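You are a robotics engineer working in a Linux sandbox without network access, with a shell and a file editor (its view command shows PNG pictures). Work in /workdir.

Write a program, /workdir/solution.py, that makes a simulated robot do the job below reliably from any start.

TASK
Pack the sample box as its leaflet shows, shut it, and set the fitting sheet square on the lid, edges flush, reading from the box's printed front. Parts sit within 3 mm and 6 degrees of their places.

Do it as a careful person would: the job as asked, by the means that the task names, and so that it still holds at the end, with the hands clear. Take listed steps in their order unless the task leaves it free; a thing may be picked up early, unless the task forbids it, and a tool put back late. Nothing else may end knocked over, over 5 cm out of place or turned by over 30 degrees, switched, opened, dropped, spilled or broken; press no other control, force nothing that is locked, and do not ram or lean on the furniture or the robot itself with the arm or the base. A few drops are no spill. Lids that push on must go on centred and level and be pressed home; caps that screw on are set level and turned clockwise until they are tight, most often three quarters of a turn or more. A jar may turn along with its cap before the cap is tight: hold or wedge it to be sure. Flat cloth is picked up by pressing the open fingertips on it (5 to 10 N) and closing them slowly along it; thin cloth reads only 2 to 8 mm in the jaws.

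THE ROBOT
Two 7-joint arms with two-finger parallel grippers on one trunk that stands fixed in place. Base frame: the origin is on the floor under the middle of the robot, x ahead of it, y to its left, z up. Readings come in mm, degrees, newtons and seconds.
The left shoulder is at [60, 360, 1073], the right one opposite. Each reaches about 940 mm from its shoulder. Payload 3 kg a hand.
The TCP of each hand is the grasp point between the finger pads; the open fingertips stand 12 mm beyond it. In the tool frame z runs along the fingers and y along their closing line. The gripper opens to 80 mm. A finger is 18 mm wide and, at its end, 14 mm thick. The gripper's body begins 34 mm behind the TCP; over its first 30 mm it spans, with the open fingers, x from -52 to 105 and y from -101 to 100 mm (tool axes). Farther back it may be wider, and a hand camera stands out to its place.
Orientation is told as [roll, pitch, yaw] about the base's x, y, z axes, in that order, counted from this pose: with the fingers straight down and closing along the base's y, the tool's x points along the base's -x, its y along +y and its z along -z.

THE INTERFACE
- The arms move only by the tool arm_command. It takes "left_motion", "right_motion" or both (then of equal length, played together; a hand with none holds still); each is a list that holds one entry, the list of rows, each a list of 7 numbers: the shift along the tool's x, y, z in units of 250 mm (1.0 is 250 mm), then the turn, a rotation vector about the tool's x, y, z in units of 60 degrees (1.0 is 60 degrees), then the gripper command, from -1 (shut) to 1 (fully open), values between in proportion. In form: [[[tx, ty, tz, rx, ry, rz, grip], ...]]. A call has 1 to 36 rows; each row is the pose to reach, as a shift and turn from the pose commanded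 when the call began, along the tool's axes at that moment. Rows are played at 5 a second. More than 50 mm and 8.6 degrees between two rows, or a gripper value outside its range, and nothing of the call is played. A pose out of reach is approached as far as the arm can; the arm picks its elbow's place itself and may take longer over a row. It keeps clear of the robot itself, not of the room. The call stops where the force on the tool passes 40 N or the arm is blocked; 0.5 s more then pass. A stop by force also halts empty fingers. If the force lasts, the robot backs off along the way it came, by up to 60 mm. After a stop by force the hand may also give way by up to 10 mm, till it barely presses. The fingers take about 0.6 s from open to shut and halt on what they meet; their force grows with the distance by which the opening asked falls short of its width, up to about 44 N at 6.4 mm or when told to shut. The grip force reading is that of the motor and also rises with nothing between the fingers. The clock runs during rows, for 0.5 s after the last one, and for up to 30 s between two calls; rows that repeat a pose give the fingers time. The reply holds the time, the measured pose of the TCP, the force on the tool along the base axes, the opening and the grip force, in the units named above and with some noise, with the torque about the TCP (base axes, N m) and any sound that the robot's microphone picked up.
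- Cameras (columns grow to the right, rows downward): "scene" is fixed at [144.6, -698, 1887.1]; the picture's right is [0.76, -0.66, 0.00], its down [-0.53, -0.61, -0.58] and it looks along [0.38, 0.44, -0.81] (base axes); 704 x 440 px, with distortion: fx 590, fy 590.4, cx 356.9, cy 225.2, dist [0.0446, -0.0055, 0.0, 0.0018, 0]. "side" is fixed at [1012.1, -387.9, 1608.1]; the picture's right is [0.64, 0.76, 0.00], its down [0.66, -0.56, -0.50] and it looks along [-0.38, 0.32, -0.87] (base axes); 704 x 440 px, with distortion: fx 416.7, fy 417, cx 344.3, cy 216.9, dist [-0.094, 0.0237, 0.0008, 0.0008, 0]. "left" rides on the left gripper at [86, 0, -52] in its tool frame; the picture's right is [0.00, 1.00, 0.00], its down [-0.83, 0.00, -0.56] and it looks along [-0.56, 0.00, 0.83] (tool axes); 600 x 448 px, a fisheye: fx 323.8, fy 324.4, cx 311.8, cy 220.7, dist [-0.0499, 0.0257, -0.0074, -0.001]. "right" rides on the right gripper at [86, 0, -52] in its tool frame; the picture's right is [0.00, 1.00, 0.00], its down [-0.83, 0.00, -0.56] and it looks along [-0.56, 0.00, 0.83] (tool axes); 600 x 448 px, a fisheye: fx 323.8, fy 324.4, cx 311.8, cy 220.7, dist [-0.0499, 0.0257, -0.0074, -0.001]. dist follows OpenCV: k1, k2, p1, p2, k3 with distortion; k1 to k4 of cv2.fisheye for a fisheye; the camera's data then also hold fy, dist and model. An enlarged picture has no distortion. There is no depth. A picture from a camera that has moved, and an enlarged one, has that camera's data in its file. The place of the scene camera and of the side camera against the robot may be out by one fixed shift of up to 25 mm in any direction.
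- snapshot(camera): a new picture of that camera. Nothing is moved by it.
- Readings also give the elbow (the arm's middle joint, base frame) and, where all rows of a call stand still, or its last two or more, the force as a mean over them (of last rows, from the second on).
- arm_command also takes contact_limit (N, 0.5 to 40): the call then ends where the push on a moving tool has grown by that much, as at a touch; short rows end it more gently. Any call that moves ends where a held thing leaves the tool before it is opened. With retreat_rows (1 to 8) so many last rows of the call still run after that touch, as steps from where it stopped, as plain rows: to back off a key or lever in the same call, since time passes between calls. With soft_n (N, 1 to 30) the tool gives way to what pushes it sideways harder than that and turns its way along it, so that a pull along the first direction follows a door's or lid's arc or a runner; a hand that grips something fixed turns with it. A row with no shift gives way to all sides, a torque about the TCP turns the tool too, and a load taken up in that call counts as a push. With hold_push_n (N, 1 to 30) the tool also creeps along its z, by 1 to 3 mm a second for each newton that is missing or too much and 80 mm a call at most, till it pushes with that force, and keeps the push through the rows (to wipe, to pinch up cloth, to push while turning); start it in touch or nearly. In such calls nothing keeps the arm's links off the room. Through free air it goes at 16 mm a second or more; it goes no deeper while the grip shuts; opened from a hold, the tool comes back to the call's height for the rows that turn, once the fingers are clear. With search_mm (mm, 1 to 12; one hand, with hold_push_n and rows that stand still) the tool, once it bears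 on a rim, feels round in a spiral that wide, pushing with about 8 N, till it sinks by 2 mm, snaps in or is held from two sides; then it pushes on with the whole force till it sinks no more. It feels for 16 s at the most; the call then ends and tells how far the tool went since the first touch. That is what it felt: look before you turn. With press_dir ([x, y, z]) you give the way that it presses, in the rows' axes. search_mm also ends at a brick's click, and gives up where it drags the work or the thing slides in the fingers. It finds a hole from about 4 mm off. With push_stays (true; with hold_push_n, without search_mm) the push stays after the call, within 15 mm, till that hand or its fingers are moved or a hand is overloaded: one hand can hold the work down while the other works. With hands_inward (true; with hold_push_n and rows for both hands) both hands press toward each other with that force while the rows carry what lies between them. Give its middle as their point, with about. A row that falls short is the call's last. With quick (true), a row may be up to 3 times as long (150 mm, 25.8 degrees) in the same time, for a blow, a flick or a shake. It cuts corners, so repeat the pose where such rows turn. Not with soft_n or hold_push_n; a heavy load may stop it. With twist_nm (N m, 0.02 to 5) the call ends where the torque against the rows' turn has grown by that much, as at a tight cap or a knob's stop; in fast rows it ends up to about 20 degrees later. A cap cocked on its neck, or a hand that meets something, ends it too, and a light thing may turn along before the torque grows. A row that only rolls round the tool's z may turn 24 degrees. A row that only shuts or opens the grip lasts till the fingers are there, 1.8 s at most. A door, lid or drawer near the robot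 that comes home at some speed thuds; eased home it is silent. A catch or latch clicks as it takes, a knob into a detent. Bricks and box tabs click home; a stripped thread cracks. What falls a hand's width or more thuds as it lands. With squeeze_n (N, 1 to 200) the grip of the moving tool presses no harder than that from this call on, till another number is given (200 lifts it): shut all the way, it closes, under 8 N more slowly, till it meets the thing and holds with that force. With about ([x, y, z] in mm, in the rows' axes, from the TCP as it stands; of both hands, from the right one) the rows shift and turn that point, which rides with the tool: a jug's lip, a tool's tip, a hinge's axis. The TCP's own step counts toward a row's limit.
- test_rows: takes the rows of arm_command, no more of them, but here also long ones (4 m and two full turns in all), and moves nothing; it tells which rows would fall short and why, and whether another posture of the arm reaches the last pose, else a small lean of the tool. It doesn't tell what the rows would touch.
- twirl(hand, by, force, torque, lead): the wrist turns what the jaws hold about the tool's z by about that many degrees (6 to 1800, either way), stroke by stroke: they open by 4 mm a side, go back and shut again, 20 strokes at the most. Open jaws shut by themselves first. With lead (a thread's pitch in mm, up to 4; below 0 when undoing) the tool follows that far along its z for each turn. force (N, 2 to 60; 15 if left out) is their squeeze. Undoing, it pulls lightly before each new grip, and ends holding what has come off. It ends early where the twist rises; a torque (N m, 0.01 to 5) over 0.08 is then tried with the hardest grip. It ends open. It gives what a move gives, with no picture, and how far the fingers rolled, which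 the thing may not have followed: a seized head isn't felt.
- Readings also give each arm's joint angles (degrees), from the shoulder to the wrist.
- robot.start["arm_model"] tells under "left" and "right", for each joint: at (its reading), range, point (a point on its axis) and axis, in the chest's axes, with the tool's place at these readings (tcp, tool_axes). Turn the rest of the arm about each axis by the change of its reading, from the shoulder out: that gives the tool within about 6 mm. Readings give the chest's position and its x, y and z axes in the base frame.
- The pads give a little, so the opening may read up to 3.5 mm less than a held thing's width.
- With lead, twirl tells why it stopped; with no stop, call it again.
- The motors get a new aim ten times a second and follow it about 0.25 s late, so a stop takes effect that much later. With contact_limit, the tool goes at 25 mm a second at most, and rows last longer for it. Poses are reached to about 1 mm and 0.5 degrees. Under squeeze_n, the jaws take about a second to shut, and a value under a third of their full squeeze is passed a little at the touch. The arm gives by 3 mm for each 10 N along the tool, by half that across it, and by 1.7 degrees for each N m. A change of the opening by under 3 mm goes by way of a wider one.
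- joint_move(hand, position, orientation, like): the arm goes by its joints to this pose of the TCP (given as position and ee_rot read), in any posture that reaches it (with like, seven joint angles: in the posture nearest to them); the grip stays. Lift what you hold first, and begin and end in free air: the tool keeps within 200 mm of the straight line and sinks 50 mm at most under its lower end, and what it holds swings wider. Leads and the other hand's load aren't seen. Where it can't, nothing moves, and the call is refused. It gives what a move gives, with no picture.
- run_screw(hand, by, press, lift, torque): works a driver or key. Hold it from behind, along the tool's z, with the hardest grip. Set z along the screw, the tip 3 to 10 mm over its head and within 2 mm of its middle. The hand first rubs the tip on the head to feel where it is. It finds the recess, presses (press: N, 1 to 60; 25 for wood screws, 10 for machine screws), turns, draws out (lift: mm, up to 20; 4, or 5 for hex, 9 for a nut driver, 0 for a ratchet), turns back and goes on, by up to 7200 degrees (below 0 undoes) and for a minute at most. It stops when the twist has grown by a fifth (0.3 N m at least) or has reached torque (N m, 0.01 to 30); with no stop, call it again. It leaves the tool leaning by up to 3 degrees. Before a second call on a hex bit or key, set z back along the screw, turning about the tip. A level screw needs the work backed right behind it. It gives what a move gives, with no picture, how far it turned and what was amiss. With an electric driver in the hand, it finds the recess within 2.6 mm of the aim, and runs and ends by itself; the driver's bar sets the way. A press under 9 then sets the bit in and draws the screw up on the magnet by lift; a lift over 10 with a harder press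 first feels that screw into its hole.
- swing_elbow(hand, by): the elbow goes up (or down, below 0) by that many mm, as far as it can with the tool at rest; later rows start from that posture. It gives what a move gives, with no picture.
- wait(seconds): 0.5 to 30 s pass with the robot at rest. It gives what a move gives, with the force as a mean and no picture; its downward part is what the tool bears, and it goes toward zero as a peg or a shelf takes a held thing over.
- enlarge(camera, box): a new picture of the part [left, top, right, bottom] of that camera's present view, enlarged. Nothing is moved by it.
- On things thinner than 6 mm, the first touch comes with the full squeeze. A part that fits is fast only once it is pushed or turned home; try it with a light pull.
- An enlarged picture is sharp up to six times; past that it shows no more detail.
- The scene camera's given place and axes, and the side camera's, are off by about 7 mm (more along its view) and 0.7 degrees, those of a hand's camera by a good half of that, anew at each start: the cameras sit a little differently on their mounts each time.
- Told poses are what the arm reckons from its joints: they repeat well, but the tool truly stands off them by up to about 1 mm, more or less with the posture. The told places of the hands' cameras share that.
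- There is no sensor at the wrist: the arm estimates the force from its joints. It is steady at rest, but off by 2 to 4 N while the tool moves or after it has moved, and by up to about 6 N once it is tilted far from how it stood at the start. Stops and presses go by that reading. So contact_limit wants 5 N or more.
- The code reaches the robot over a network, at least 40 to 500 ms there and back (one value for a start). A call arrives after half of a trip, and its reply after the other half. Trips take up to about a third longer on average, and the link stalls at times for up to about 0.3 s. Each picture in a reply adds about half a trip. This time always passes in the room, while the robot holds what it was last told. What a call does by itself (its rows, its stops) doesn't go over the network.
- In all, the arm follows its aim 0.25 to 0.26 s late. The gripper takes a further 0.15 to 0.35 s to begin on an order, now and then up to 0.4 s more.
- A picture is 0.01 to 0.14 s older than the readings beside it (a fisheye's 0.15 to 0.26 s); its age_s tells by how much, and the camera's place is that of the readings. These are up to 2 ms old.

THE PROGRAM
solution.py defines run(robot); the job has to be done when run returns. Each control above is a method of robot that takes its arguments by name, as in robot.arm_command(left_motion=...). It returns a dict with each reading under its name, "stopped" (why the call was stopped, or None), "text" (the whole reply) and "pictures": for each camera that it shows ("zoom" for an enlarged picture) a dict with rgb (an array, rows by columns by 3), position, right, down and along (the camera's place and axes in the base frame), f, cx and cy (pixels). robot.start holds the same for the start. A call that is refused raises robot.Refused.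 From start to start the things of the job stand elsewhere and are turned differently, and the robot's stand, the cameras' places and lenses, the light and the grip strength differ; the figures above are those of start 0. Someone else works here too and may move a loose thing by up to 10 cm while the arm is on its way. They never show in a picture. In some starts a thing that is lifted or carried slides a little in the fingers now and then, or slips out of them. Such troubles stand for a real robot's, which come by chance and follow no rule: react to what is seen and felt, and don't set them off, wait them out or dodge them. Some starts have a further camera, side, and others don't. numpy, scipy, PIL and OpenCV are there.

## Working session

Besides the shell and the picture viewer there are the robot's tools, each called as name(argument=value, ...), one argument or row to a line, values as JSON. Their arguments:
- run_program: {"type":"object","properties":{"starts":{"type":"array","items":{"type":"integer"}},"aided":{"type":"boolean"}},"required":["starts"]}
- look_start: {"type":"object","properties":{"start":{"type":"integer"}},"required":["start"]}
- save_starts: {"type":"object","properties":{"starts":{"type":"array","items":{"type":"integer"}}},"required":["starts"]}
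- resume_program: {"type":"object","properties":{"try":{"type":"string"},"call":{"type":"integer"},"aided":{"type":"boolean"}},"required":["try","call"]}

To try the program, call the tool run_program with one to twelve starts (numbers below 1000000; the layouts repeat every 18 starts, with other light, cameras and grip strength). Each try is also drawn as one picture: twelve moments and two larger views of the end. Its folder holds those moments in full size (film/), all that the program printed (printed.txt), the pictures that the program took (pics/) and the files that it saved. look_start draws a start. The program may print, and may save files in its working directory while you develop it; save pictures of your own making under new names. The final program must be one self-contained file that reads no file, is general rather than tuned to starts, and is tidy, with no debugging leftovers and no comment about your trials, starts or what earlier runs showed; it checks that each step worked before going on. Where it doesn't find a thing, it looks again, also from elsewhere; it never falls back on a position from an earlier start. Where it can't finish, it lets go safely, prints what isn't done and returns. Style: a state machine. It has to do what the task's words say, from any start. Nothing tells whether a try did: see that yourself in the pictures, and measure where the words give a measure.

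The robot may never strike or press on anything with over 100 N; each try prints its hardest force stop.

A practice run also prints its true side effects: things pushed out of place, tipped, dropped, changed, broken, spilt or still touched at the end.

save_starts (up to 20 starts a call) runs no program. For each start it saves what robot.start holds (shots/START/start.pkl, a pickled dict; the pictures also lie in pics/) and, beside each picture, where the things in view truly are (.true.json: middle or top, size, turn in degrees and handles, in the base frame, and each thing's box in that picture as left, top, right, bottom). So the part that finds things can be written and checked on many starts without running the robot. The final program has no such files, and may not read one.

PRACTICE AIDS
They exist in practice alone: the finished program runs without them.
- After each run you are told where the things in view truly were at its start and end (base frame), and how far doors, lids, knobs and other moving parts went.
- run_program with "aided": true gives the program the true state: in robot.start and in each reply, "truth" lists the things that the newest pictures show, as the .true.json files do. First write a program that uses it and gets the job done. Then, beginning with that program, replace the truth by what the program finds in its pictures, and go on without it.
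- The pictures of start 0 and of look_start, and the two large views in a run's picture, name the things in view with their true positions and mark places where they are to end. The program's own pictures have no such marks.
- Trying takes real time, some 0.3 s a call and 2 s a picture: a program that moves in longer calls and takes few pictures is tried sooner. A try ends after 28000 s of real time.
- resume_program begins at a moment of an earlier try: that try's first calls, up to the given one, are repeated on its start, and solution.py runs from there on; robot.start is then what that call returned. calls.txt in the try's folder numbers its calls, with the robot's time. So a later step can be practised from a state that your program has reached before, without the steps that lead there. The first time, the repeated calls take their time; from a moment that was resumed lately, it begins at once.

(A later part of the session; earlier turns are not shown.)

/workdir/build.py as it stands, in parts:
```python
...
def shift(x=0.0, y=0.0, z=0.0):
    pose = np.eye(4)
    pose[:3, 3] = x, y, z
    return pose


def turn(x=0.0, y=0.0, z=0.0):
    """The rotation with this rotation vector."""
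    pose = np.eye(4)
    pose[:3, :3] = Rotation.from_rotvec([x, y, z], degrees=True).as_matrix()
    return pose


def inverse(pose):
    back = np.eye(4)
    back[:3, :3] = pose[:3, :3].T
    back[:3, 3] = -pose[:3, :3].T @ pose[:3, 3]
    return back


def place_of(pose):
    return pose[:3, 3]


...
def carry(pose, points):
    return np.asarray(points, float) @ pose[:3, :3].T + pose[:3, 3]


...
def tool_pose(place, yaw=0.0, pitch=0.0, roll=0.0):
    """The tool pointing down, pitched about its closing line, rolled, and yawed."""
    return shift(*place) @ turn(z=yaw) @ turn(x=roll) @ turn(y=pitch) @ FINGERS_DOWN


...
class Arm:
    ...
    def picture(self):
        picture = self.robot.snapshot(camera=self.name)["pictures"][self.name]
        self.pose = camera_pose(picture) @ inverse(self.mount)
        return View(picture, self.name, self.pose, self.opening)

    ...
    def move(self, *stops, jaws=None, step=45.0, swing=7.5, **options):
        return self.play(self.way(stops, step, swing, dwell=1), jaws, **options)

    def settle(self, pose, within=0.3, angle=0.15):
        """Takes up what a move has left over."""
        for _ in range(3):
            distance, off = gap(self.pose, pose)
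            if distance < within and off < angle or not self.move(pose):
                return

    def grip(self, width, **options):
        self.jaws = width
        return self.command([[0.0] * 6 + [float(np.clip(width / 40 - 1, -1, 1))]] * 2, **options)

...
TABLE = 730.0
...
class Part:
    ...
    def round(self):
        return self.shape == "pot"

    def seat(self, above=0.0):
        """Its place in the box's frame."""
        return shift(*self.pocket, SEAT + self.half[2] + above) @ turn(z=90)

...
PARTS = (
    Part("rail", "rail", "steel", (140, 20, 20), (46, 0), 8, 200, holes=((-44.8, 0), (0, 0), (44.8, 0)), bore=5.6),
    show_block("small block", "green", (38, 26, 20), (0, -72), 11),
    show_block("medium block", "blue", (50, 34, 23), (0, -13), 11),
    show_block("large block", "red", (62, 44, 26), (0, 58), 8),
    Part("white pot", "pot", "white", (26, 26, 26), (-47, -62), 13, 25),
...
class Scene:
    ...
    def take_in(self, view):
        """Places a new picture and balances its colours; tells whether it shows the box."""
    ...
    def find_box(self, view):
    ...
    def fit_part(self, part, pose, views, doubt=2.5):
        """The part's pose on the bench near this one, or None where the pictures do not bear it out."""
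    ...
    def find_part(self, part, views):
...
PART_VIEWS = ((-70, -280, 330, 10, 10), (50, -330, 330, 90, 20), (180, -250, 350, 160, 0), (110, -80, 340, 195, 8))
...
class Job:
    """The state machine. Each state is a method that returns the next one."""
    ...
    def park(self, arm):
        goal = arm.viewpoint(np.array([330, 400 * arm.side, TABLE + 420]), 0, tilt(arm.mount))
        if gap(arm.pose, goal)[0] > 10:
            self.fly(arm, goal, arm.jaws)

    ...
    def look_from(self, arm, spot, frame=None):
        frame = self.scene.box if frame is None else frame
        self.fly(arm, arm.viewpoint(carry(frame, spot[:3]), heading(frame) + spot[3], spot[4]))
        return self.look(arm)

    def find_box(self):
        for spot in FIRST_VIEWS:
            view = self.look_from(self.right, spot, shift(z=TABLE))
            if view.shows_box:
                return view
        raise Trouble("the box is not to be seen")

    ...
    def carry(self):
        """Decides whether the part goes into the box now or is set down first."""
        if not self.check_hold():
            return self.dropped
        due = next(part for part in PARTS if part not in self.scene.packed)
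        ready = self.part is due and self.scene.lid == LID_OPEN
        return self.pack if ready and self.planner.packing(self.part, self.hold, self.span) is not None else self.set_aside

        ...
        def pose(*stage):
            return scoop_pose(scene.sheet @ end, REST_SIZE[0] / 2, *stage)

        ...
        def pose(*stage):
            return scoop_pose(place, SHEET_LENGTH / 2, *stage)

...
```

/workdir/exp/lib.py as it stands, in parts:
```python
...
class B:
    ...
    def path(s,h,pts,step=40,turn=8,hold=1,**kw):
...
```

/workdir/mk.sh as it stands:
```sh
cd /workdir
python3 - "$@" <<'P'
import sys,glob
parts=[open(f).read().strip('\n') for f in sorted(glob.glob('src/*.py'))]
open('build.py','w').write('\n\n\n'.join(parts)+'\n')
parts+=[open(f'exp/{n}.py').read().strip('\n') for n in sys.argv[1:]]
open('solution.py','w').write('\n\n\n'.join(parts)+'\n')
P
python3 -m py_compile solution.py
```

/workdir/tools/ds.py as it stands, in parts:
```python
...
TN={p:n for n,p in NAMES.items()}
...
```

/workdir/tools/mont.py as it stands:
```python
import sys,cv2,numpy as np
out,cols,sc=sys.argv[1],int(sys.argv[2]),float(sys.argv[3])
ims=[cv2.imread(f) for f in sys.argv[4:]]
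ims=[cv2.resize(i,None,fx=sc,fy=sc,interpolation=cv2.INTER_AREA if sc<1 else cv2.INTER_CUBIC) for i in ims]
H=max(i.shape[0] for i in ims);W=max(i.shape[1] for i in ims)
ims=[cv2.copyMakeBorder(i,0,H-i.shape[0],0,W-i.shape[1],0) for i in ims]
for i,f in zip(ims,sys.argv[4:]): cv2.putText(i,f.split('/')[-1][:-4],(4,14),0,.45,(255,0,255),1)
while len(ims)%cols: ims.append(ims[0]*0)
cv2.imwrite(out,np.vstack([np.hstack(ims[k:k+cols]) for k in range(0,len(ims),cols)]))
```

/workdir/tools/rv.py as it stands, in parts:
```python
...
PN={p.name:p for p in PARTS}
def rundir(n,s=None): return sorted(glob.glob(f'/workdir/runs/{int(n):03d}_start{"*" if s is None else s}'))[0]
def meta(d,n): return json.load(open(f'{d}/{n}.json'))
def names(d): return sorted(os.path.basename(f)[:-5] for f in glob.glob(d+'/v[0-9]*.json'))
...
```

```bash
cd /workdir; cat > tools/tr.py <<'E'
import sys; sys.path.insert(0,'/workdir/tools')
from rv import *
d=rundir(sys.argv[1],sys.argv[2]); a,b=int(sys.argv[3]),int(sys.argv[4])
for n in names(d):
    if a<=int(n[1:])<=b:
        m=meta(d,n); t={x['name']:x for x in m['truth'] or []}; bx=t.get('white sample box'); p=m['part'] and t.get(TN[PN[m['part']]])
        B=shift(*m['state'][12:15])@turn(z=m['state'][15]); tool=inverse(B)@np.array(m['tool'])
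        print(n,'est',np.array(m['state'][12:]),'true',bx and (bx['centre'][:2],bx['yaw']),m['part'],p and (p['centre'],p['yaw'],p['tilt']),'tool',place_of(tool),'w',m['width'])
E
python3 tools/tr.py 12 0 38 60;  python3 tools/tr.py 12 8 38 77; grep -v "^   find\|no box" runs/012_start2/printed.txt | cut -c1-170 | head -120
```

```text
v038 est [624.27 -47.72 729.88  -1.91] true ([624.0, -48.0], -92.0) rail ([832.0, -325.0, 775.0], 9.0, 0) tool [ 217.12 -270.16   58.69] w 19.8
v040 est [624.27 -47.72 729.88  -1.91] true ([624.0, -48.0], -92.0) rail ([670.0, -50.0, 813.0], 88.0, 11) tool [42.48 -0.3  96.89] w 19.8
v046 est [624.01 -47.78 729.78  -1.97] true ([624.0, -48.0], -92.0) rail ([668.0, -51.0, 780.0], 88.0, 11) tool [41.25 -0.97 64.47] w 19.8
v052 est [623.95 -47.75 729.78  -1.97] true ([624.0, -48.0], -92.0) rail ([668.0, -49.0, 767.0], 87.0, 11) tool [40.86  0.41 50.8 ] w 19.8
v056 est [623.99 -47.74 729.78  -1.97] true ([626.0, -47.0], -92.0) rail ([669.0, -49.0, 764.0], 88.0, 0) tool [ 41.27   0.11 106.01] w 23.8
v059 est [624.34 -47.65 729.82  -2.01] true ([626.0, -47.0], -92.0) rail ([669.0, -49.0, 764.0], 88.0, 0) tool [  4.92 -19.02 273.37] w 79.8
v039 est [620.77 -32.93 729.72   7.52] true ([621.0, -32.0], -83.0) rail ([716.0, -294.0, 776.0], 150.0, 0) tool [  61.22 -271.96   57.98] w 19.8
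v044 est [620.77 -32.93 729.72   7.52] true ([621.0, -32.0], -83.0) rail ([715.0, -293.0, 740.0], 150.0, 0) tool [  60.27 -271.26   76.94] w 31.9
v047 est [620.77 -32.93 729.72   7.52] true ([621.0, -32.0], -83.0) rail ([715.0, -293.0, 740.0], 150.0, 0) tool [  59.78 -270.25   79.15] w 35.6
v055 est [620.77 -32.93 729.72   7.52] true ([621.0, -32.0], -83.0) rail ([714.0, -293.0, 775.0], 150.0, 0) tool [  58.21 -270.24   58.94] w 19.8
v057 est [620.77 -32.93 729.72   7.52] true ([621.0, -32.0], -83.0) rail ([665.0, -27.0, 813.0], 98.0, 11) tool [41.14  0.65 96.82] w 19.8
v063 est [620.75 -32.83 729.75   7.56] true ([621.0, -32.0], -83.0) rail ([665.0, -26.0, 780.0], 98.0, 11) tool [41.44  0.86 64.15] w 19.8
v069 est [620.67 -32.79 729.75   7.58] true ([621.0, -32.0], -83.0) rail ([664.0, -26.0, 769.0], 97.0, 9) tool [40.82  1.7  53.4 ] w 19.8
v073 est [620.65 -32.74 729.76   7.58] true ([623.0, -32.0], -83.0) rail ([666.0, -26.0, 764.0], 97.0, 0) tool [ 41.03   1.87 108.53] w 23.9
v076 est [622.91 -32.25 729.76   7.66] true ([623.0, -32.0], -83.0) rail ([666.0, -26.0, 764.0], 97.0, 0) tool [  6.2  -19.79 273.79] w 79.7
#0 t=0 survey 
   v024 sheet [-253.7    31.74  -25.11] [  -0.     -0.   -107.99]
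#25 t=44 pick rail
#28 t=58 close_on  132 [ 0. -0.  0.] jaws 36.0 out [0. 0. 1.]
   v036 held w 20.0 d [-0.37  0.42 -0.08] [-0.03  0.   -0.16] 
#36 t=67 pack rail
   v038 held w 20.0 d [-0.18 -0.22 -0.11] [ 0.02  0.07 -0.06] in box [ 0.4   1.29 47.93] [-11.11   0.45   0.47]
   v044 held w 20.0 d [ 0.36 -0.11  0.98] [0.03 0.29 0.03] in box [-0.27  0.26 15.42] [-11.15   0.14  -0.18]
   v050 held w 20.0 d [-0.11 -0.02  0.24] [ 0.02 -0.11 -0.  ] in box [-0.16  0.5   3.14] [-11.    -0.33  -0.23]
   v054 pocket True [-0.13  1.12  0.12] [-0.03 -0.08 -0.66]
Packed the rail.
#54 t=89 pick large block
#57 t=95 close_on  90 [ 0. 12. -0.] jaws 60.0 out [0. 0. 1.]
   v065 held w 43.7 d [-0.33  0.05  0.19] [ 0.03 -0.7  -0.04] 
#65 t=106 set_aside large block
   parking [ 135. -195.   13.] [-0.    0.   97.44]
   v068 held w 43.7 d [-0.23  0.03  0.21] [ 0.04 -0.07 -0.07] 
#73 t=115 pick small block
#76 t=118 search small block
#79 t=124 pick small block
#82 t=128 close_on  70 [ 0. -0.  0.] jaws 35.0 out [0. 0. 1.]
   v090 held w 25.5 d [0.5  0.15 0.19] [-0.01 -0.83  0.04] 
#90 t=137 pack small block
   v092 held w 25.5 d [ 0.22  0.03 -0.08] [-0.03 -0.27  0.04] in box [ 0.06  0.37 47.68] [ 0.13 -0.38 -0.09]
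   v098 held w 25.5 d [-0.07  0.    0.09] [-0.02  0.11  0.01] in box [ 0.48 -0.59 15.79] [-0.51 -0.09  0.42]
   v104 held w 25.5 d [ 0.05  0.   -0.03] [ 0.01 -0.04  0.01] in box [-0.03 -0.74  1.6 ] [-0.51 -0.16 -0.07]
   v108 pocket True [-0.98 -0.91 -0.04] [ 0.01  0.   -0.06]
Packed the small block.
#108 t=158 pick medium block
#111 t=160 close_on  75 [ 0. 12. -0.] jaws 43.0 out [0. 0. 1.]
   v119 held w 33.7 d [-0.55  0.15 -0.49] [-0.02 -0.07  0.02] 
#119 t=169 set_aside medium block
   parking [ -75.  -270.    11.5] [ -0.    -0.   -52.54]
   v122 held w 33.7 d [ 0.2   0.02 -0.04] [-0.03 -0.16  0.03] 
#127 t=183 pick medium block
#130 t=185 close_on  -60 [0. 0. 0.] jaws 50.0 out [0. 0. 1.]
   v138 held w 33.7 d [-1.43  0.12 -0.48] [ 0.04  0.37 -0.03] 
#138 t=195 pack medium block
   v140 held w 33.7 d [ 0.45  0.02 -0.32] [ 0.05 -0.06  0.  ] in box [-1.24 -1.49 47.95] [-0.42  0.27 -0.43]
#140 t=201 withdraw 
   v142 held w 33.7 d [ 0.19  0.07 -0.13] [ 0.01 -0.14 -0.  ] in box [-1.29 -0.73 68.09] [-0.44  0.11 -0.42]
#142 t=202 set_aside medium block
   parking [-150.   -75.    11.5] [ 0.  -0.   7.4]
   v145 held w 33.7 d [-0.12 -0.03  0.07] [ 0.01 -0.05 -0.02] 
  #146 STOP stopped in row 9 (right hand): the force on the tool changed by as much as was asked; the commanded pose now lies on the row's line, as far along as the tool 
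  #146 short right [0.67 0.1 ] joints [30.5, 31.5, 3.4, 130.5, -5.4, 17.9, 38.6] F [2.2, 1.0, 1.4] w 33.7
#150 t=214 pick medium block
#153 t=216 close_on  0 [ 0. -0. -0.] jaws 50.0 out [0. 0. 1.]
   v161 held w 33.7 d [-0.62  0.16  0.03] [-0.1  -0.14  0.1 ] 
#161 t=226 pack medium block
   v163 held w 33.7 d [ 0.04  0.05 -0.11] [-0.01  0.57  0.02] in box [-0.5  -0.81 48.13] [-0.16  0.22 -0.43]
   v169 held w 33.7 d [-0.01 -0.01  0.05] [0.   0.36 0.01] in box [ 0.42 -0.77 15.97] [-0.3   0.16 -0.28]
   v175 held w 33.7 d [-0.15  0.01  0.07] [-0.01 -0.   -0.01] in box [-0.02 -0.77  6.78] [-0.09 -0.11 -0.08]
   v179 pocket True [-0.89 -0.76 -0.05] [ 0.01 -0.01 -0.08]
Packed the medium block.
#179 t=247 pick large block
#182 t=251 close_on  90 [ 0. -0. -0.] jaws 60.0 out [0. 0. 1.]
   v190 held w 43.7 d [-0.7   0.17 -0.28] [-0.15 -0.62  0.12] 
#190 t=261 pack large block
   v192 held w 43.7 d [ 0.62 -0.01 -0.32] [-0.03 -0.67  0.07] in box [-0.61  1.54 47.47] [ 0.01 -0.54  0.2 ]
   v198 held w 43.7 d [ 0.28  0.02 -0.31] [-0.08 -0.26  0.01] in box [-1.01 -0.29 16.86] [-0.37  0.1   0.18]
   v204 held w 43.7 d [-0.13  0.01  0.16] [-0.02  0.24  0.01] in box [ 0.17 -0.67  4.59] [-0.46  0.17  0.26]
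   v208 pocket True [-0.66 -0.76 -0.04] [ 0.   -0.03  0.26]
Packed the large block.
#208 t=283 pick white pot
#211 t=286 close_on  82 [ 0. -0. -0.] jaws 42.0 out [0. 0. 1.]
   v219 held w 25.2 d [ 0.78  0.14 -1.14] [-0.02 -0.69 -0.  ] 
#219 t=296 pack white pot
   v221 held w 25.2 d [ 0.22  0.03 -0.19] [-0.   -0.08  0.  ] in box [ 0.32  0.52 47.75] [-0.13  0.28 90.03]
   v227 held w 25.2 d [ 0.3  -0.02 -0.07] [-0.02  0.26 -0.  ] in box [ 0.08 -0.17 16.74] [-0.4   0.27 90.16]
   v233 held w 25.2 d [-0.05  0.01 -0.05] [-0.01 -0.23  0.  ] in box [ 0.59 -0.22  1.45] [-0.32 -0.5  90.16]
   v237 pocket True [0.7  0.23 0.02] [-0.    0.01 -0.  ]
Packed the white pot.
#237 t=317 pick orange pack
#243 t=323 close_on  70 [ 0. -0. -0.] jaws 44.0 out [0. 0. 1.]
   v251 held w 27.0 d [-0.04  0.19  0.11] [-0.11 -0.89  0.09] 
#251 t=332 set_aside orange pack
   parking [-105. -180.   12.] [ 0.    0.   97.43]
   v254 held w 27.0 d [-0.15 -0.01  0.16] [-0.07 -0.06 -0.  ] 
#259 t=342 pick orange pack
#262 t=346 close_on  0 [ 0.  0. -0.] jaws 66.0 out [0. 0. 1.]
   v270 held w 48.8 d [-1.03  0.2   0.13] [-0.08  0.91  0.06] 
#270 t=355 pack orange pack
   v272 held w 48.8 d [ 0.44  0.06 -0.28] [-0.11  0.09  0.02] in box [ 0.76 -1.04 48.69] [ -0.18   0.15 179.94]
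   v278 held w 48.8 d [ 0.13 -0.02 -0.06] [ 0.11 -0.   -0.05] in box [ 0.92 -0.3  15.63] [   0.35   -0.14 -179.98]
  #283 STOP stopped in row 4 (right hand): the force on the tool changed by as much as was asked; the commanded pose now lies on the row's line, as far along as the tool 
  #283 short right [7.68 0.13] joints [3.5, 47.7, 32.5, 100.9, -34.7, 42.7, -118.6] F [0.6, 0.1, 0.6] w 48.8
   v284 held w 48.8 d [ 0.04  0.   -0.17] [-0.06 -0.35  0.02] in box [ 0.28 -1.    9.14] [   0.22    0.42 -179.97]
#284 t=374 withdraw 
   v286 held w 48.8 d [-0.25 -0.01  0.17] [-0.09  0.04  0.04] in box [ 0.31 -0.76 63.85] [ -0.07  -0.38 179.94]
#286 t=376 pack orange pack
   v288 held w 48.8 d [ 0.19  0.02 -0.07] [-0.03  0.26 -0.02] in box [ 0.23 -0.18 47.43] [  0.05   0.82 179.99]
   v294 held w 48.8 d [ 0.08 -0.04 -0.05] [0.04 0.06 0.01] in box [ 0.39 -0.02 16.02] [  0.07   0.8  179.96]
  #299 STOP stopped in row 4 (right hand): the force on the tool changed by as much as was asked; the commanded pose now lies on the row's line, as far along as the tool 
  #299 short right [8.  0.2] joints [3.5, 47.6, 32.5, 101.1, -34.7, 42.2, -118.6] F [0.7, 2.8, 0.0] w 48.8
   v300 held w 48.8 d [-0.    0.02 -0.1 ] [-0.01 -0.41  0.01] in box [ 0.67 -1.17  9.26] [ -0.58  -0.23 179.95]
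#300 t=390 withdraw 
   v302 held w 48.8 d [-0.22  0.01  0.12] [-0.07  0.19 -0.  ] in box [ 0.76 -1.07 63.44] [ -0.1   -0.51 179.97]
#302 t=392 pack orange pack
   v304 held w 48.8 d [0.17 0.02 0.  ] [-0.02  0.12 -0.02] in box [-0.02  0.14 48.52] [  0.15   0.82 179.98]
   v310 held w 48.8 d [ 0.06 -0.04 -0.02] [ 0.05  0.1  -0.02] in box [ 0.31 -1.15 16.76] [  -0.15   -0.82 -179.97]
  #315 STOP stopped in row 4 (right hand): the force on the tool changed by as much as was asked; the commanded pose now lies on the row's line, as far along as the tool 
  #315 short right [7.83 0.31] joints [3.7, 47.6, 32.4, 101.0, -34.7, 42.7, -118.6] F [1.1, 0.1, 0.8] w 48.8
   v316 held w 48.8 d [ 0.08 -0.   -0.14] [ 0.04 -0.35 -0.05] in box [ 0.47 -0.3   9.12] [  -0.09    0.35 -179.91]
#316 t=405 withdraw 
   v318 held w 48.8 d [-0.33  0.01  0.19] [-0.05  0.13 -0.  ] in box [-0.01 -0.34 63.57] [  -0.2     0.18 -179.97]
#318 t=408 pack orange pack
   v320 held w 48.8 d [ 0.22  0.   -0.07] [-0.05  0.17  0.01] in box [-0.14  0.29 47.6 ] [ -0.19   0.02 179.72]
   v326 held w 48.8 d [-0.05 -0.02  0.11] [ 0.05  0.25 -0.  ] in box [ 0.22 -0.97 15.63] [ -0.6    1.04 179.76]
  #331 STOP stopped in row 4 (right hand): the force on the tool changed by as much as was asked; the commanded pose now lies on the row's line, as far along as the tool 
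  #331 short right [7.68 0.27] joints [3.6, 47.8, 32.5, 100.7, -34.4, 42.8, -118.9] F [1.7, 2.1, 1.7] w 48.8
   v332 held w 48.8 d [ 0.05 -0.01 -0.19] [-0.   -0.55  0.  ] in box [ 1.44 -0.41  9.2 ] [   0.12    0.64 -179.84]
#332 t=421 withdraw 
   v334 held w 48.8 d [-0.24 -0.02  0.13] [-0.05  0.1   0.01] in box [ 0.71 -0.04 63.64] [   0.04    0.55 -179.9 ]
#334 t=423 pack orange pack
   v336 held w 48.8 d [ 0.26  0.03 -0.06] [-0.05  0.17  0.01] in box [-0.18 -0.86 48.63] [ -0.31   0.32 179.61]
   v342 held w 48.8 d [-0.01 -0.01  0.01] [ 0.07  0.15 -0.01] in box [-0.15 -0.45 16.27] [   0.36   -0.47 -179.92]
  #347 STOP stopped in row 4 (right hand): the force on the tool changed by as much as was asked; the commanded pose now lies on the row's line, as far along as the tool 
  #347 short right [7.51 0.4 ] joints [3.6, 47.8, 32.4, 100.7, -34.3, 42.9, -119.0] F [1.8, 0.7, 0.1] w 48.8
   v348 held w 48.8 d [-0.02  0.04 -0.1 ] [ 0.03 -0.48 -0.04] in box [ 0.79 -0.58  9.21] [   0.01    0.93 -179.84]
```

```bash
cd /workdir && cat > tools/rel.py <<'E'
import sys; sys.path.insert(0,'/workdir/tools')
from rv import *
d=rundir(sys.argv[1],sys.argv[2]); a,b=int(sys.argv[3]),int(sys.argv[4])
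for n in names(d):
    if a<=int(n[1:])<=b:
        m=meta(d,n); t={x['name']:x for x in m['truth'] or []}; bx=t.get('white sample box')
        if not bx: continue
        B=shift(*bx['centre'][:2],TABLE)@turn(z=m['state'][15]); o=''
        for p in PARTS:
            if TN[p] in t:
                r=carry(inverse(B),t[TN[p]]['centre'])-place_of(p.seat())
                if abs(r[:2]).max()<15: o+=f' {p.name[:3]} {r.round(1)}t{t[TN[p]]["tilt"]}'
        print(n,np.array(m['state'][12:]).round(1),bx['centre'][:2],o)
E
python3 tools/rel.py 12 2 40 300; d=runs/012_start2; rm -f /tmp/a.png; python3 tools/mont.py /tmp/a.png 3 0.85 $d/v108.png $d/v175.png $d/v208.png $d/v272.png $d/v278.png $d/v284.png
```

```text
v044 [643.3  -8.1 729.9  -7.5] [643.0, -8.0]  rai [-0.6 -0.  14.7]t11
v050 [643.1  -8.1 729.9  -7.5] [643.0, -8.0]  rai [-0.6 -0.1  2.7]t11
v054 [643.1  -8.  729.9  -7.5] [648.0, -9.0]  rai [-1.6 -0.2 -0.3]t0
v057 [647.8  -8.2 729.9  -7.4] [648.0, -9.0]  rai [-1.6 -0.3 -0.3]t0
v065 [647.8  -8.2 729.9  -7.4] [648.0, -9.0]  rai [-1.6 -0.3 -0.3]t0
v068 [647.8  -8.2 729.9  -7.4] [648.0, -9.0]  rai [-1.6 -0.3 -0.3]t0
v073 [647.8  -8.2 729.9  -7.4] [648.0, -9.0]  rai [-1.6 -0.3 -0.3]t0
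v076 [647.8  -8.2 729.9  -7.4] [648.0, -9.0]  rai [-1.6 -0.3 -0.3]t0
v079 [647.8  -8.2 729.9  -7.4] [648.0, -9.0]  rai [-1.6 -0.3 -0.3]t0
v082 [647.7  -7.9 729.9  -7.4] [648.0, -9.0]  rai [-1.6 -0.2 -0.3]t0
v090 [647.7  -7.9 729.9  -7.4] [648.0, -9.0]  rai [-1.6 -0.3 -0.3]t0
v092 [647.7  -7.9 729.9  -7.4] [648.0, -9.0]  rai [-1.6 -0.3 -0.3]t0 sma [-0.7  0.3 47.7]t0
v098 [647.8  -8.  729.9  -7.4] [648.0, -9.0]  rai [-1.6 -0.3 -0.3]t0 sma [ 0.3  0.4 15.7]t1
v104 [647.8  -8.  729.9  -7.5] [648.0, -9.0]  rai [-1.6 -0.2 -0.3]t0 sma [ 0.4 -0.6  1.7]t1
v108 [647.9  -8.  729.8  -7.5] [648.0, -9.0]  rai [-0.6 -0.1 -0.3]t0 sma [ 0.4 -0.6 -0.3]t0
v111 [647.9  -8.1 729.8  -7.5] [648.0, -9.0]  rai [-0.6 -0.1 -0.3]t0 sma [ 0.4 -0.6 -0.3]t0
v119 [647.9  -8.1 729.8  -7.5] [648.0, -9.0]  rai [-0.6 -0.1 -0.3]t0 sma [ 0.4 -0.6 -0.3]t0
v122 [647.9  -8.1 729.8  -7.5] [648.0, -9.0]  rai [-0.6 -0.1 -0.3]t0 sma [ 0.4 -0.6 -0.3]t0
v127 [647.9  -8.1 729.8  -7.5] [648.0, -9.0]  rai [-0.6 -0.1 -0.3]t0 sma [ 0.4 -0.6 -0.3]t0
v130 [647.9  -8.1 729.8  -7.5] [648.0, -9.0]  rai [-0.6 -0.1 -0.3]t0 sma [ 0.4 -0.6 -0.3]t0
v138 [647.9  -8.1 729.8  -7.5] [648.0, -9.0]  rai [-0.6 -0.1 -0.3]t0 sma [ 0.4 -0.6 -0.3]t0
v140 [647.9  -8.1 729.8  -7.5] [648.0, -9.0]  rai [-0.6 -0.1 -0.3]t0 sma [ 0.4 -0.6 -0.3]t0 med [-0.  -2.1 47.2]t0
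v142 [647.6  -8.1 729.8  -7.4] [648.0, -9.0]  rai [-0.6 -0.2 -0.3]t0 sma [ 0.3 -0.6 -0.3]t0 med [ 0.9 -2.  68.2]t0
v145 [647.7  -8.2 729.8  -7.4] [648.0, -9.0]  rai [-0.6 -0.2 -0.3]t0 sma [ 0.3 -0.6 -0.3]t0
v150 [647.7  -8.2 729.8  -7.4] [648.0, -9.0]  rai [-0.6 -0.2 -0.3]t0 sma [ 0.3 -0.6 -0.3]t0
v153 [647.8  -8.3 729.9  -7.4] [648.0, -9.0]  rai [-0.6 -0.2 -0.3]t0 sma [ 0.3 -0.6 -0.3]t0
v161 [647.8  -8.3 729.9  -7.3] [648.0, -9.0]  rai [-0.6 -0.2 -0.3]t0 sma [ 0.3 -0.6 -0.3]t0
v163 [647.8  -8.3 729.9  -7.3] [648.0, -9.0]  rai [-0.6 -0.2 -0.3]t0 sma [ 0.3 -0.6 -0.3]t0 med [ 0.8 -1.  48.2]t0
v169 [647.9  -8.3 729.9  -7.4] [648.0, -9.0]  rai [-0.6 -0.2 -0.3]t0 sma [ 0.3 -0.6 -0.3]t0 med [ 0.7 -0.  16.2]t0
v175 [648.   -8.3 729.9  -7.3] [648.0, -9.0]  rai [-0.6 -0.2 -0.3]t0 sma [ 0.3 -0.6 -0.3]t0 med [ 0.8 -1.   7.2]t1
v179 [647.9  -8.4 729.9  -7.4] [648.0, -9.0]  rai [ 3.4  0.3 -0.3]t0 sma [ 1.3 -0.4 -0.3]t0 med [ 0.8 -1.  -0.8]t0
v182 [648.1  -8.5 729.9  -7.3] [648.0, -9.0]  rai [ 3.4  0.3 -0.3]t0 sma [ 1.2 -0.4 -0.3]t0 med [ 0.8 -1.  -0.8]t0
v190 [648.1  -8.5 729.9  -7.3] [648.0, -9.0]  rai [ 3.4  0.3 -0.3]t0 sma [ 1.2 -0.4 -0.3]t0 med [ 0.8 -1.  -0.8]t0
v192 [648.1  -8.5 729.9  -7.3] [648.0, -9.0]  rai [ 3.4  0.3 -0.3]t0 sma [ 1.2 -0.4 -0.3]t0 med [ 0.8 -1.  -0.8]t0 lar [-1.2 -1.7 47.7]t1
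v198 [648.2  -8.5 729.9  -7.3] [648.0, -9.0]  rai [ 3.4  0.3 -0.3]t0 sma [ 1.3 -0.4 -0.3]t0 med [ 0.8 -1.  -0.8]t0 lar [ 0.8 -1.4 16.7]t1
v204 [648.3  -8.4 729.9  -7.3] [648.0, -9.0]  rai [ 3.4  0.3 -0.3]t0 sma [ 1.3 -0.4 -0.3]t0 med [ 0.7 -0.  -0.8]t0 lar [ 0.7 -0.4  4.7]t1
v208 [648.4  -8.3 729.9  -7.4] [648.0, -9.0]  rai [ 3.4  0.3 -0.3]t0 sma [ 1.3 -0.4 -0.3]t0 med [ 0.7 -0.  -0.8]t0 lar [ 1.6 -0.3 -0.3]t0
v211 [648.5  -8.2 729.9  -7.4] [648.0, -9.0]  rai [ 3.4  0.3 -0.3]t0 sma [ 1.3 -0.4 -0.3]t0 med [ 0.7 -0.  -0.8]t0 lar [ 1.6 -0.3 -0.3]t0
v219 [648.5  -8.2 729.9  -7.4] [648.0, -9.0]  rai [ 3.4  0.3 -0.3]t0 sma [ 1.3 -0.4 -0.3]t0 med [ 0.7 -0.  -0.8]t0 lar [ 1.6 -0.3 -0.3]t0
v221 [648.5  -8.2 729.9  -7.4] [648.0, -9.0]  rai [ 3.4  0.3 -0.3]t0 sma [ 1.3 -0.4 -0.3]t0 med [ 0.7 -0.  -0.8]t0 lar [ 1.6 -0.3 -0.3]t0 whi [-1.5  0.3 47.7]t1
v227 [648.6  -8.3 729.9  -7.4] [648.0, -9.0]  rai [ 3.4  0.3 -0.3]t0 sma [ 1.3 -0.4 -0.3]t0 med [ 0.7 -0.  -0.8]t0 lar [ 1.6 -0.3 -0.3]t0 whi [-0.5  0.4 16.7]t1
v233 [648.6  -8.2 729.9  -7.4] [648.0, -9.0]  rai [ 3.4  0.4 -0.3]t0 sma [ 1.3 -0.4 -0.3]t0 med [ 0.7 -0.  -0.8]t0 lar [ 1.6 -0.3 -0.3]t0 whi [-0.6  1.4  1.7]t1
v237 [648.6  -8.2 729.9  -7.4] [648.0, -9.0]  rai [ 3.4  0.4 -0.3]t0 sma [ 1.4 -0.4 -0.3]t0 med [ 0.7 -0.  -0.8]t0 lar [ 1.6 -0.3 -0.3]t0 whi [-0.6  1.4 -0.3]t0
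v240 [648.6  -8.2 729.9  -7.4] [648.0, -9.0]  rai [ 3.4  0.4 -0.3]t0 sma [ 1.4 -0.4 -0.3]t0 med [ 0.7 -0.  -0.8]t0 lar [ 1.6 -0.3 -0.3]t0 whi [-0.6  1.3 -0.3]t0
v243 [648.6  -8.2 729.9  -7.4] [648.0, -9.0]  rai [ 3.4  0.4 -0.3]t0 sma [ 1.4 -0.4 -0.3]t0 med [ 0.7 -0.  -0.8]t0 lar [ 1.6 -0.3 -0.3]t0 whi [-0.6  1.3 -0.3]t0
v251 [648.6  -8.2 729.9  -7.4] [648.0, -9.0]  rai [ 3.4  0.4 -0.3]t0 sma [ 1.4 -0.4 -0.3]t0 med [ 0.7 -0.  -0.8]t0 lar [ 1.6 -0.3 -0.3]t0 whi [-0.6  1.3 -0.3]t0
v254 [648.6  -8.2 729.9  -7.4] [648.0, -9.0]  rai [ 3.4  0.4 -0.3]t0 sma [ 1.4 -0.4 -0.3]t0 med [ 0.7 -0.  -0.8]t0 lar [ 1.6 -0.3 -0.3]t0 whi [-0.6  1.3 -0.3]t0
v259 [648.6  -8.2 729.9  -7.4] [648.0, -9.0]  rai [ 3.4  0.4 -0.3]t0 sma [ 1.4 -0.4 -0.3]t0 med [ 0.7 -0.  -0.8]t0 lar [ 1.6 -0.3 -0.3]t0 whi [-0.6  1.3 -0.3]t0
v262 [648.6  -8.2 729.9  -7.4] [648.0, -9.0]  rai [ 3.4  0.4 -0.3]t0 sma [ 1.4 -0.4 -0.3]t0 med [ 0.7 -0.  -0.8]t0 lar [ 1.6 -0.3 -0.3]t0 whi [-0.6  1.3 -0.3]t0
v270 [648.6  -8.2 729.9  -7.4] [648.0, -9.0]  rai [ 3.4  0.4 -0.3]t0 sma [ 1.4 -0.4 -0.3]t0 med [ 0.7 -0.  -0.8]t0 lar [ 1.6 -0.3 -0.3]t0 whi [-0.6  1.3 -0.3]t0
v272 [648.6  -8.2 729.9  -7.4] [648.0, -9.0]  rai [ 3.4  0.4 -0.3]t0 sma [ 1.4 -0.4 -0.3]t0 med [ 0.7 -0.  -0.8]t0 lar [ 1.6 -0.3 -0.3]t0 whi [-0.6  1.3 -0.3]t0 ora [ 3.5  1.1 49.7]t1
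v278 [648.7  -8.2 729.8  -7.4] [648.0, -9.0]  rai [ 3.4  0.4 -0.3]t0 sma [ 1.3 -0.4 -0.3]t0 med [ 0.7 -0.  -0.8]t0 lar [ 1.6 -0.3 -0.3]t0 whi [-0.6  1.4 -0.3]t0 ora [ 2.5  1.  16.7]t1
v284 [648.7  -8.2 729.8  -7.4] [648.0, -9.0]  rai [ 3.4  0.4 -0.3]t0 sma [ 1.4 -0.4 -0.3]t0 med [ 0.7 -0.  -0.8]t0 lar [ 1.6 -0.3 -0.3]t0 whi [-0.6  1.4 -0.3]t0 ora [2.5 1.  9.7]t1
v286 [648.7  -8.2 729.8  -7.4] [648.0, -9.0]  rai [ 3.4  0.4 -0.3]t0 sma [ 1.4 -0.4 -0.3]t0 med [ 0.7 -0.  -0.8]t0 lar [ 1.5 -0.3 -0.3]t0 whi [-0.5  1.3 -0.3]t0 ora [ 3.5  1.1 64.7]t1
v288 [648.7  -8.1 729.8  -7.4] [648.0, -9.0]  rai [ 3.4  0.4 -0.3]t0 sma [ 1.4 -0.4 -0.3]t0 med [ 0.7 -0.  -0.8]t0 lar [ 1.6 -0.3 -0.3]t0 whi [-0.6  1.4 -0.3]t0 ora [ 2.5  1.  48.7]t0
v294 [648.6  -8.2 729.8  -7.4] [648.0, -9.0]  rai [ 3.4  0.4 -0.3]t0 sma [ 1.3 -0.4 -0.3]t0 med [ 0.7 -0.  -0.8]t0 lar [ 1.6 -0.3 -0.3]t0 whi [-0.6  1.4 -0.3]t0 ora [ 2.5  1.  16.7]t0
v300 [648.7  -8.2 729.8  -7.4] [648.0, -9.0]  rai [ 3.4  0.4 -0.3]t0 sma [ 1.4 -0.4 -0.3]t0 med [ 0.7 -0.  -0.8]t0 lar [ 1.6 -0.3 -0.3]t0 whi [-0.6  1.4 -0.3]t0 ora [3.5 1.1 9.7]t1
```

View /tmp/a.png

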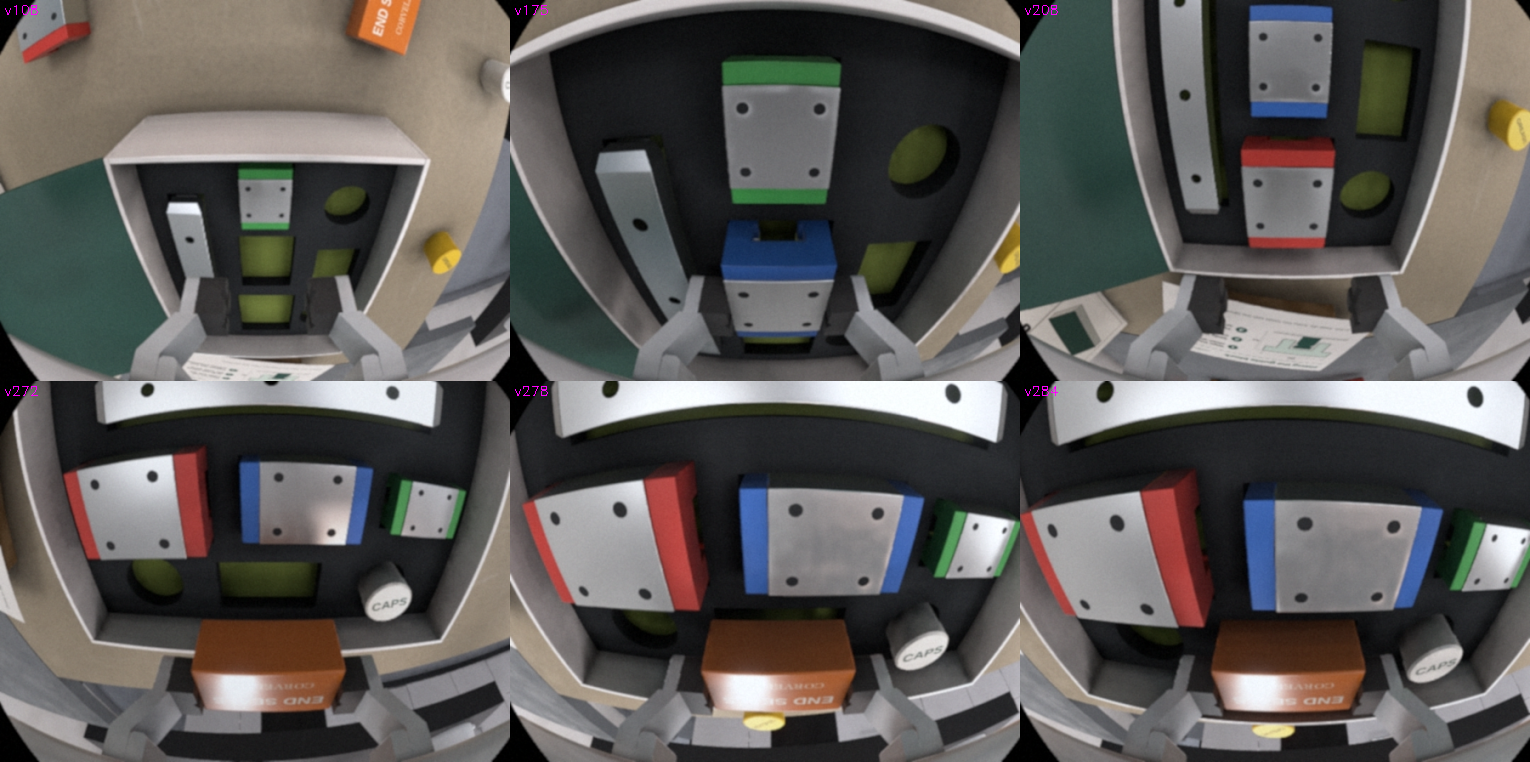

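```bash
cd /workdir && cat > exp/e6.py <<'E'
def run(robot):
    T=[0]
    def show(tag,r,pic=False):
        o=''
        if pic:
            t={x['name']:x for x in robot.snapshot(camera='right')['truth']}; o=(t['white sample box']['centre'],t['sample rail']['centre'])
        print(tag,round(r['time_s']-T[0],2),r['right_gripper_width'],r['right_gripper_force'],o); T[0]=r['time_s']
    def go(w,z=0,n=1,**k):
        return robot.arm_command(right_motion=[[[0,0,z/250*(i+1)/n,0,0,0,w/40-1] for i in range(n)]],**k)
    show('hold',go(0),1)
    r=go(41.5); show('41.5',r,1)
    show('up',go(41.5,-80,4),1)
    for z in(0,1):
        for w in(41.5,43,46.6,51,57,68,66,60):
            z=-z; r=go(w,z); show(f'{w} z{z}',r)
            if z: show('   ',robot.snapshot(camera='left'))
    print(r['text'][:700])
E
sh mk.sh e6
```

```text
(no output)
```

resume_program(
  try="012_start2",
  call=175,
  aided=true,
)

```text
start 2: the program crashed; ended at 257 s after 16 calls; force stops 0; side effects: none; picture: runs/013_start2/film.png
truly, at the start (base frame, mm): white sample box middle [643.0, -8.0, 759.0], turned -98.0 degrees; sample rail middle [800.0, -215.0, 740.0], turned -48.0 degrees; large show block middle [669.0, -236.0, 743.0], turned -90.0 degrees; medium show block middle [574.0, -249.0, 741.0], turned 75.0 degrees; small show block middle [673.0, -314.0, 740.0], turned -111.0 degrees; yellow grease pot middle [486.0, 23.0, 744.0], turned 130.0 degrees; white cap pot middle [467.0, -138.0, 743.0], turned -177.0 degrees; orange seal pack middle [563.0, -176.0, 742.0], turned -110.0 degrees; fitting sheet middle [708.0, 239.0, 765.0], turned -26.0 degrees; blue camera head middle [572.0, -388.0, 779.0], turned -90.0 degrees; green magnet head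 middle [634.0, -388.0, 781.0], turned -90.0 degrees; red probe head middle [696.0, -388.0, 775.0], turned -90.0 degrees; dock post middle [645.0, -478.0, 775.0], turned -94.0 degrees; tool block middle [665.0, -388.0, 763.0], turned -90.0 degrees; sample box lid middle [788.0, -28.0, 827.0], turned to 150.0 degrees (shut 0.0, open 150.0); yellow nozzle head middle [758.0, -388.0, 776.0], turned -90.0 degrees
truly, at the end (base frame, mm): white sample box middle [648.0, -9.0, 759.0], turned -97.0 degrees; sample rail middle [697.0, -15.0, 764.0], turned -97.0 degrees; large show block middle [756.0, -221.0, 743.0], turned -90.0 degrees; medium show block middle [647.0, -23.0, 765.0], turned 83.0 degrees; small show block middle [640.0, -81.0, 764.0], turned -97.0 degrees; yellow grease pot middle [486.0, 23.0, 744.0], turned 130.0 degrees; white cap pot middle [467.0, -138.0, 743.0], turned -177.0 degrees; orange seal pack middle [563.0, -176.0, 742.0], turned -110.0 degrees; fitting sheet middle [708.0, 239.0, 765.0], turned -26.0 degrees; sample box lid middle [793.0, -27.0, 827.0], turned to 150.0 degrees (shut 0.0, open 150.0); sheet rest middle [708.0, 239.0, 747.0], turned -110.0 degrees; sample box leaflet middle [1013.0, 66.0, 863.0], turned -92.0 degrees; green magnet head middle [634.0, -388.0, 781.0], turned -90.0 degrees; red probe head middle [696.0, -388.0, 775.0], turned -90.0 degrees; tool block middle [665.0, -388.0, 763.0], turned -90.0 degrees; blue camera head middle [572.0, -388.0, 779.0], turned -90.0 degrees
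truly, parts that move: sample box lid turns from 0 (shut) to 150 (open) degrees: 150 at the start, 150 to 150 on the way, 150 at the end
hold 243.4 33.7 40.9 ([648.0, -9.0, 759.0], [693.0, -15.0, 764.0])
41.5 1.3 41.8 0.0 ([648.0, -9.0, 759.0], [697.0, -15.0, 764.0])
up 1.4 41.8 0.2 ([648.0, -9.0, 759.0], [697.0, -15.0, 764.0])
41.5 z0 0.9 41.8 0.0 
43 z0 1.4 42.9 0.0 
46.6 z0 1.2 46.6 0.1 
51 z0 1.0 50.7 0.1 
57 z0 1.2 57.0 0.0 
68 z0 1.1 67.7 0.0 
66 z0 1.3 65.9 0.0 
60 z0 1.2 59.9 0.1 
41.5 z-1 1.3 41.8 0.0 
Traceback (most recent call last):
  File "solution.py", line 1680, in run
    if z: show('   ',robot.snapshot(camera='left'))
          ~~~~^^^^^^^^^^^^^^^^^^^^^^^^^^^^^^^^^^^^^
  File "solution.py", line 1671, in show
    print(tag,round(r['time_s']-T[0],2),r['right_gripper_width'],r['right_gripper_force'],o); T[0]=r['time_s']
                    ~^^^^^^^^^^
KeyError: 'time_s'
```

```bash
cd /workdir && cat > exp/e6.py <<'E'
def run(robot):
    def show(r):
        t={x['name']:x for x in robot.snapshot(camera='right')['truth']}
        print(round(r['time_s'],2),r['right_gripper_width'],r['right_gripper_force'],r['right_position'],r['right_contact_force'],*[t[k]['centre'] for k in('white sample box','sample rail','medium show block')])
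    def go(w,z=0,n=1,**k):
        return robot.arm_command(right_motion=[[[0,0,z/250*(i+1)/n,0,0,0,w/40-1] for i in range(n)]],**k)
    for w in(0,28.5,32,35.2,38.4,41.6): show(go(w))
E
sh mk.sh e6
```

```text
(no output)
```

resume_program(
  try="012_start2",
  call=175,
  aided=true,
)

```text
start 2: the program ran to its end; ended at 251 s after 12 calls; force stops 0; side effects: none; picture: runs/014_start2/film.png
truly, at the start (base frame, mm): white sample box middle [643.0, -8.0, 759.0], turned -98.0 degrees; sample rail middle [800.0, -215.0, 740.0], turned -48.0 degrees; large show block middle [669.0, -236.0, 743.0], turned -90.0 degrees; medium show block middle [574.0, -249.0, 741.0], turned 75.0 degrees; small show block middle [673.0, -314.0, 740.0], turned -111.0 degrees; yellow grease pot middle [486.0, 23.0, 744.0], turned 130.0 degrees; white cap pot middle [467.0, -138.0, 743.0], turned -177.0 degrees; orange seal pack middle [563.0, -176.0, 742.0], turned -110.0 degrees; fitting sheet middle [708.0, 239.0, 765.0], turned -26.0 degrees; blue camera head middle [572.0, -388.0, 779.0], turned -90.0 degrees; green magnet head middle [634.0, -388.0, 781.0], turned -90.0 degrees; red probe head middle [696.0, -388.0, 775.0], turned -90.0 degrees; dock post middle [645.0, -478.0, 775.0], turned -94.0 degrees; tool block middle [665.0, -388.0, 763.0], turned -90.0 degrees; sample box lid middle [788.0, -28.0, 827.0], turned to 150.0 degrees (shut 0.0, open 150.0); yellow nozzle head middle [758.0, -388.0, 776.0], turned -90.0 degrees
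truly, at the end (base frame, mm): white sample box middle [649.0, -9.0, 759.0], turned -97.0 degrees; sample rail middle [697.0, -15.0, 764.0], turned -97.0 degrees; large show block middle [756.0, -221.0, 743.0], turned -90.0 degrees; medium show block middle [647.0, -22.0, 765.0], turned 83.0 degrees; small show block middle [640.0, -81.0, 764.0], turned -98.0 degrees; yellow grease pot middle [486.0, 23.0, 744.0], turned 130.0 degrees; white cap pot middle [467.0, -138.0, 743.0], turned -177.0 degrees; orange seal pack middle [563.0, -176.0, 742.0], turned -110.0 degrees; fitting sheet middle [708.0, 239.0, 765.0], turned -26.0 degrees; sample box lid middle [793.0, -28.0, 827.0], turned to 150.0 degrees (shut 0.0, open 150.0); green magnet head middle [634.0, -388.0, 781.0], turned -90.0 degrees; tool block middle [665.0, -388.0, 763.0], turned -90.0 degrees; sample box leaflet middle [1013.0, 66.0, 863.0], turned -92.0 degrees; red probe head middle [696.0, -388.0, 775.0], turned -90.0 degrees; blue camera head middle [572.0, -388.0, 779.0], turned -90.0 degrees; yellow nozzle head middle [758.0, -388.0, 776.0], turned -90.0 degrees
truly, parts that move: sample box lid turns from 0 (shut) to 150 (open) degrees: 150 at the start, 150 to 150 on the way, 150 at the end
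243.4 33.7 41.7 [646.7, -22.1, 785.1] [1.9, 0.8, 0.1] [648.0, -9.0, 759.0] [693.0, -15.0, 764.0] [647.0, -23.0, 773.0]
244.8 33.7 24.6 [646.7, -22.1, 784.5] [1.7, 1.1, 0.2] [648.0, -9.0, 759.0] [693.0, -15.0, 764.0] [647.0, -23.0, 772.0]
246.1 34.0 13.2 [646.8, -22.1, 785.0] [1.5, 1.0, -0.6] [648.0, -9.0, 759.0] [693.0, -15.0, 764.0] [647.0, -23.0, 773.0]
247.7 35.1 0.3 [646.9, -22.1, 784.5] [1.9, 0.0, 0.5] [649.0, -9.0, 759.0] [697.0, -15.0, 764.0] [647.0, -22.0, 765.0]
249.1 38.1 0.1 [646.8, -22.1, 784.5] [1.8, 0.1, 0.4] [649.0, -9.0, 759.0] [697.0, -15.0, 764.0] [647.0, -22.0, 765.0]
250.4 42.2 0.1 [646.8, -22.1, 784.5] [1.4, 0.5, 0.8] [649.0, -9.0, 759.0] [697.0, -15.0, 764.0] [647.0, -22.0, 765.0]
```

```bash
cd /workdir && cat > exp/e6.py <<'E'
np.set_printoptions(precision=2,suppress=True,linewidth=200)
def run(robot):
    j=Job(robot); arm=j.right; part=PARTS[4]; j.park(j.left)
    j.find_box(); sc=j.scene; v=j.look_from(arm,PART_VIEWS[0]); sc.find_part(part,[v]); P=[sc.loose[part]]
    def show(tag):
        v=arm.picture(); sc.take_in(v); p=sc.fit_part(part,P[0],[v],4.0)
        if p is None: print(tag,'lost'); return
        P[0]=p; r=carry(inverse(v.true_tool),place_of(p)); print(tag,'w',arm.opening,'outer',round(abs(r[1])-12.45-arm.opening/2,2),r)
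    def beside(w,g,z=12+18):
        arm.move(shift(z=40)@arm.pose); arm.grip(w)
        t=shift(*P[0][:2,3],TABLE+z)@tool_pose((0,0,0),0)@shift(0,w/2+14+12.45+g)
        arm.move(shift(z=40)@t); arm.move(t,step=10.); arm.settle(t)
    arm.move(tool_pose(place_of(P[0])+[0,50,90],0))
    beside(20,7); show('placed')
    arm.move(arm.pose@shift(0,-10),step=1.); show('pushed')
    for a,b in((20,28),(20,24.5),(20,23.6),(20,22),(0,8),(0,20)):
        beside(a,5); arm.move(arm.pose@shift(0,-6),step=1.); show('  before'); arm.grip(b); show(f'{a}->{b}')
    arm.move(shift(z=40)@arm.pose)
E
sh mk.sh e6
```

```text
(no output)
```

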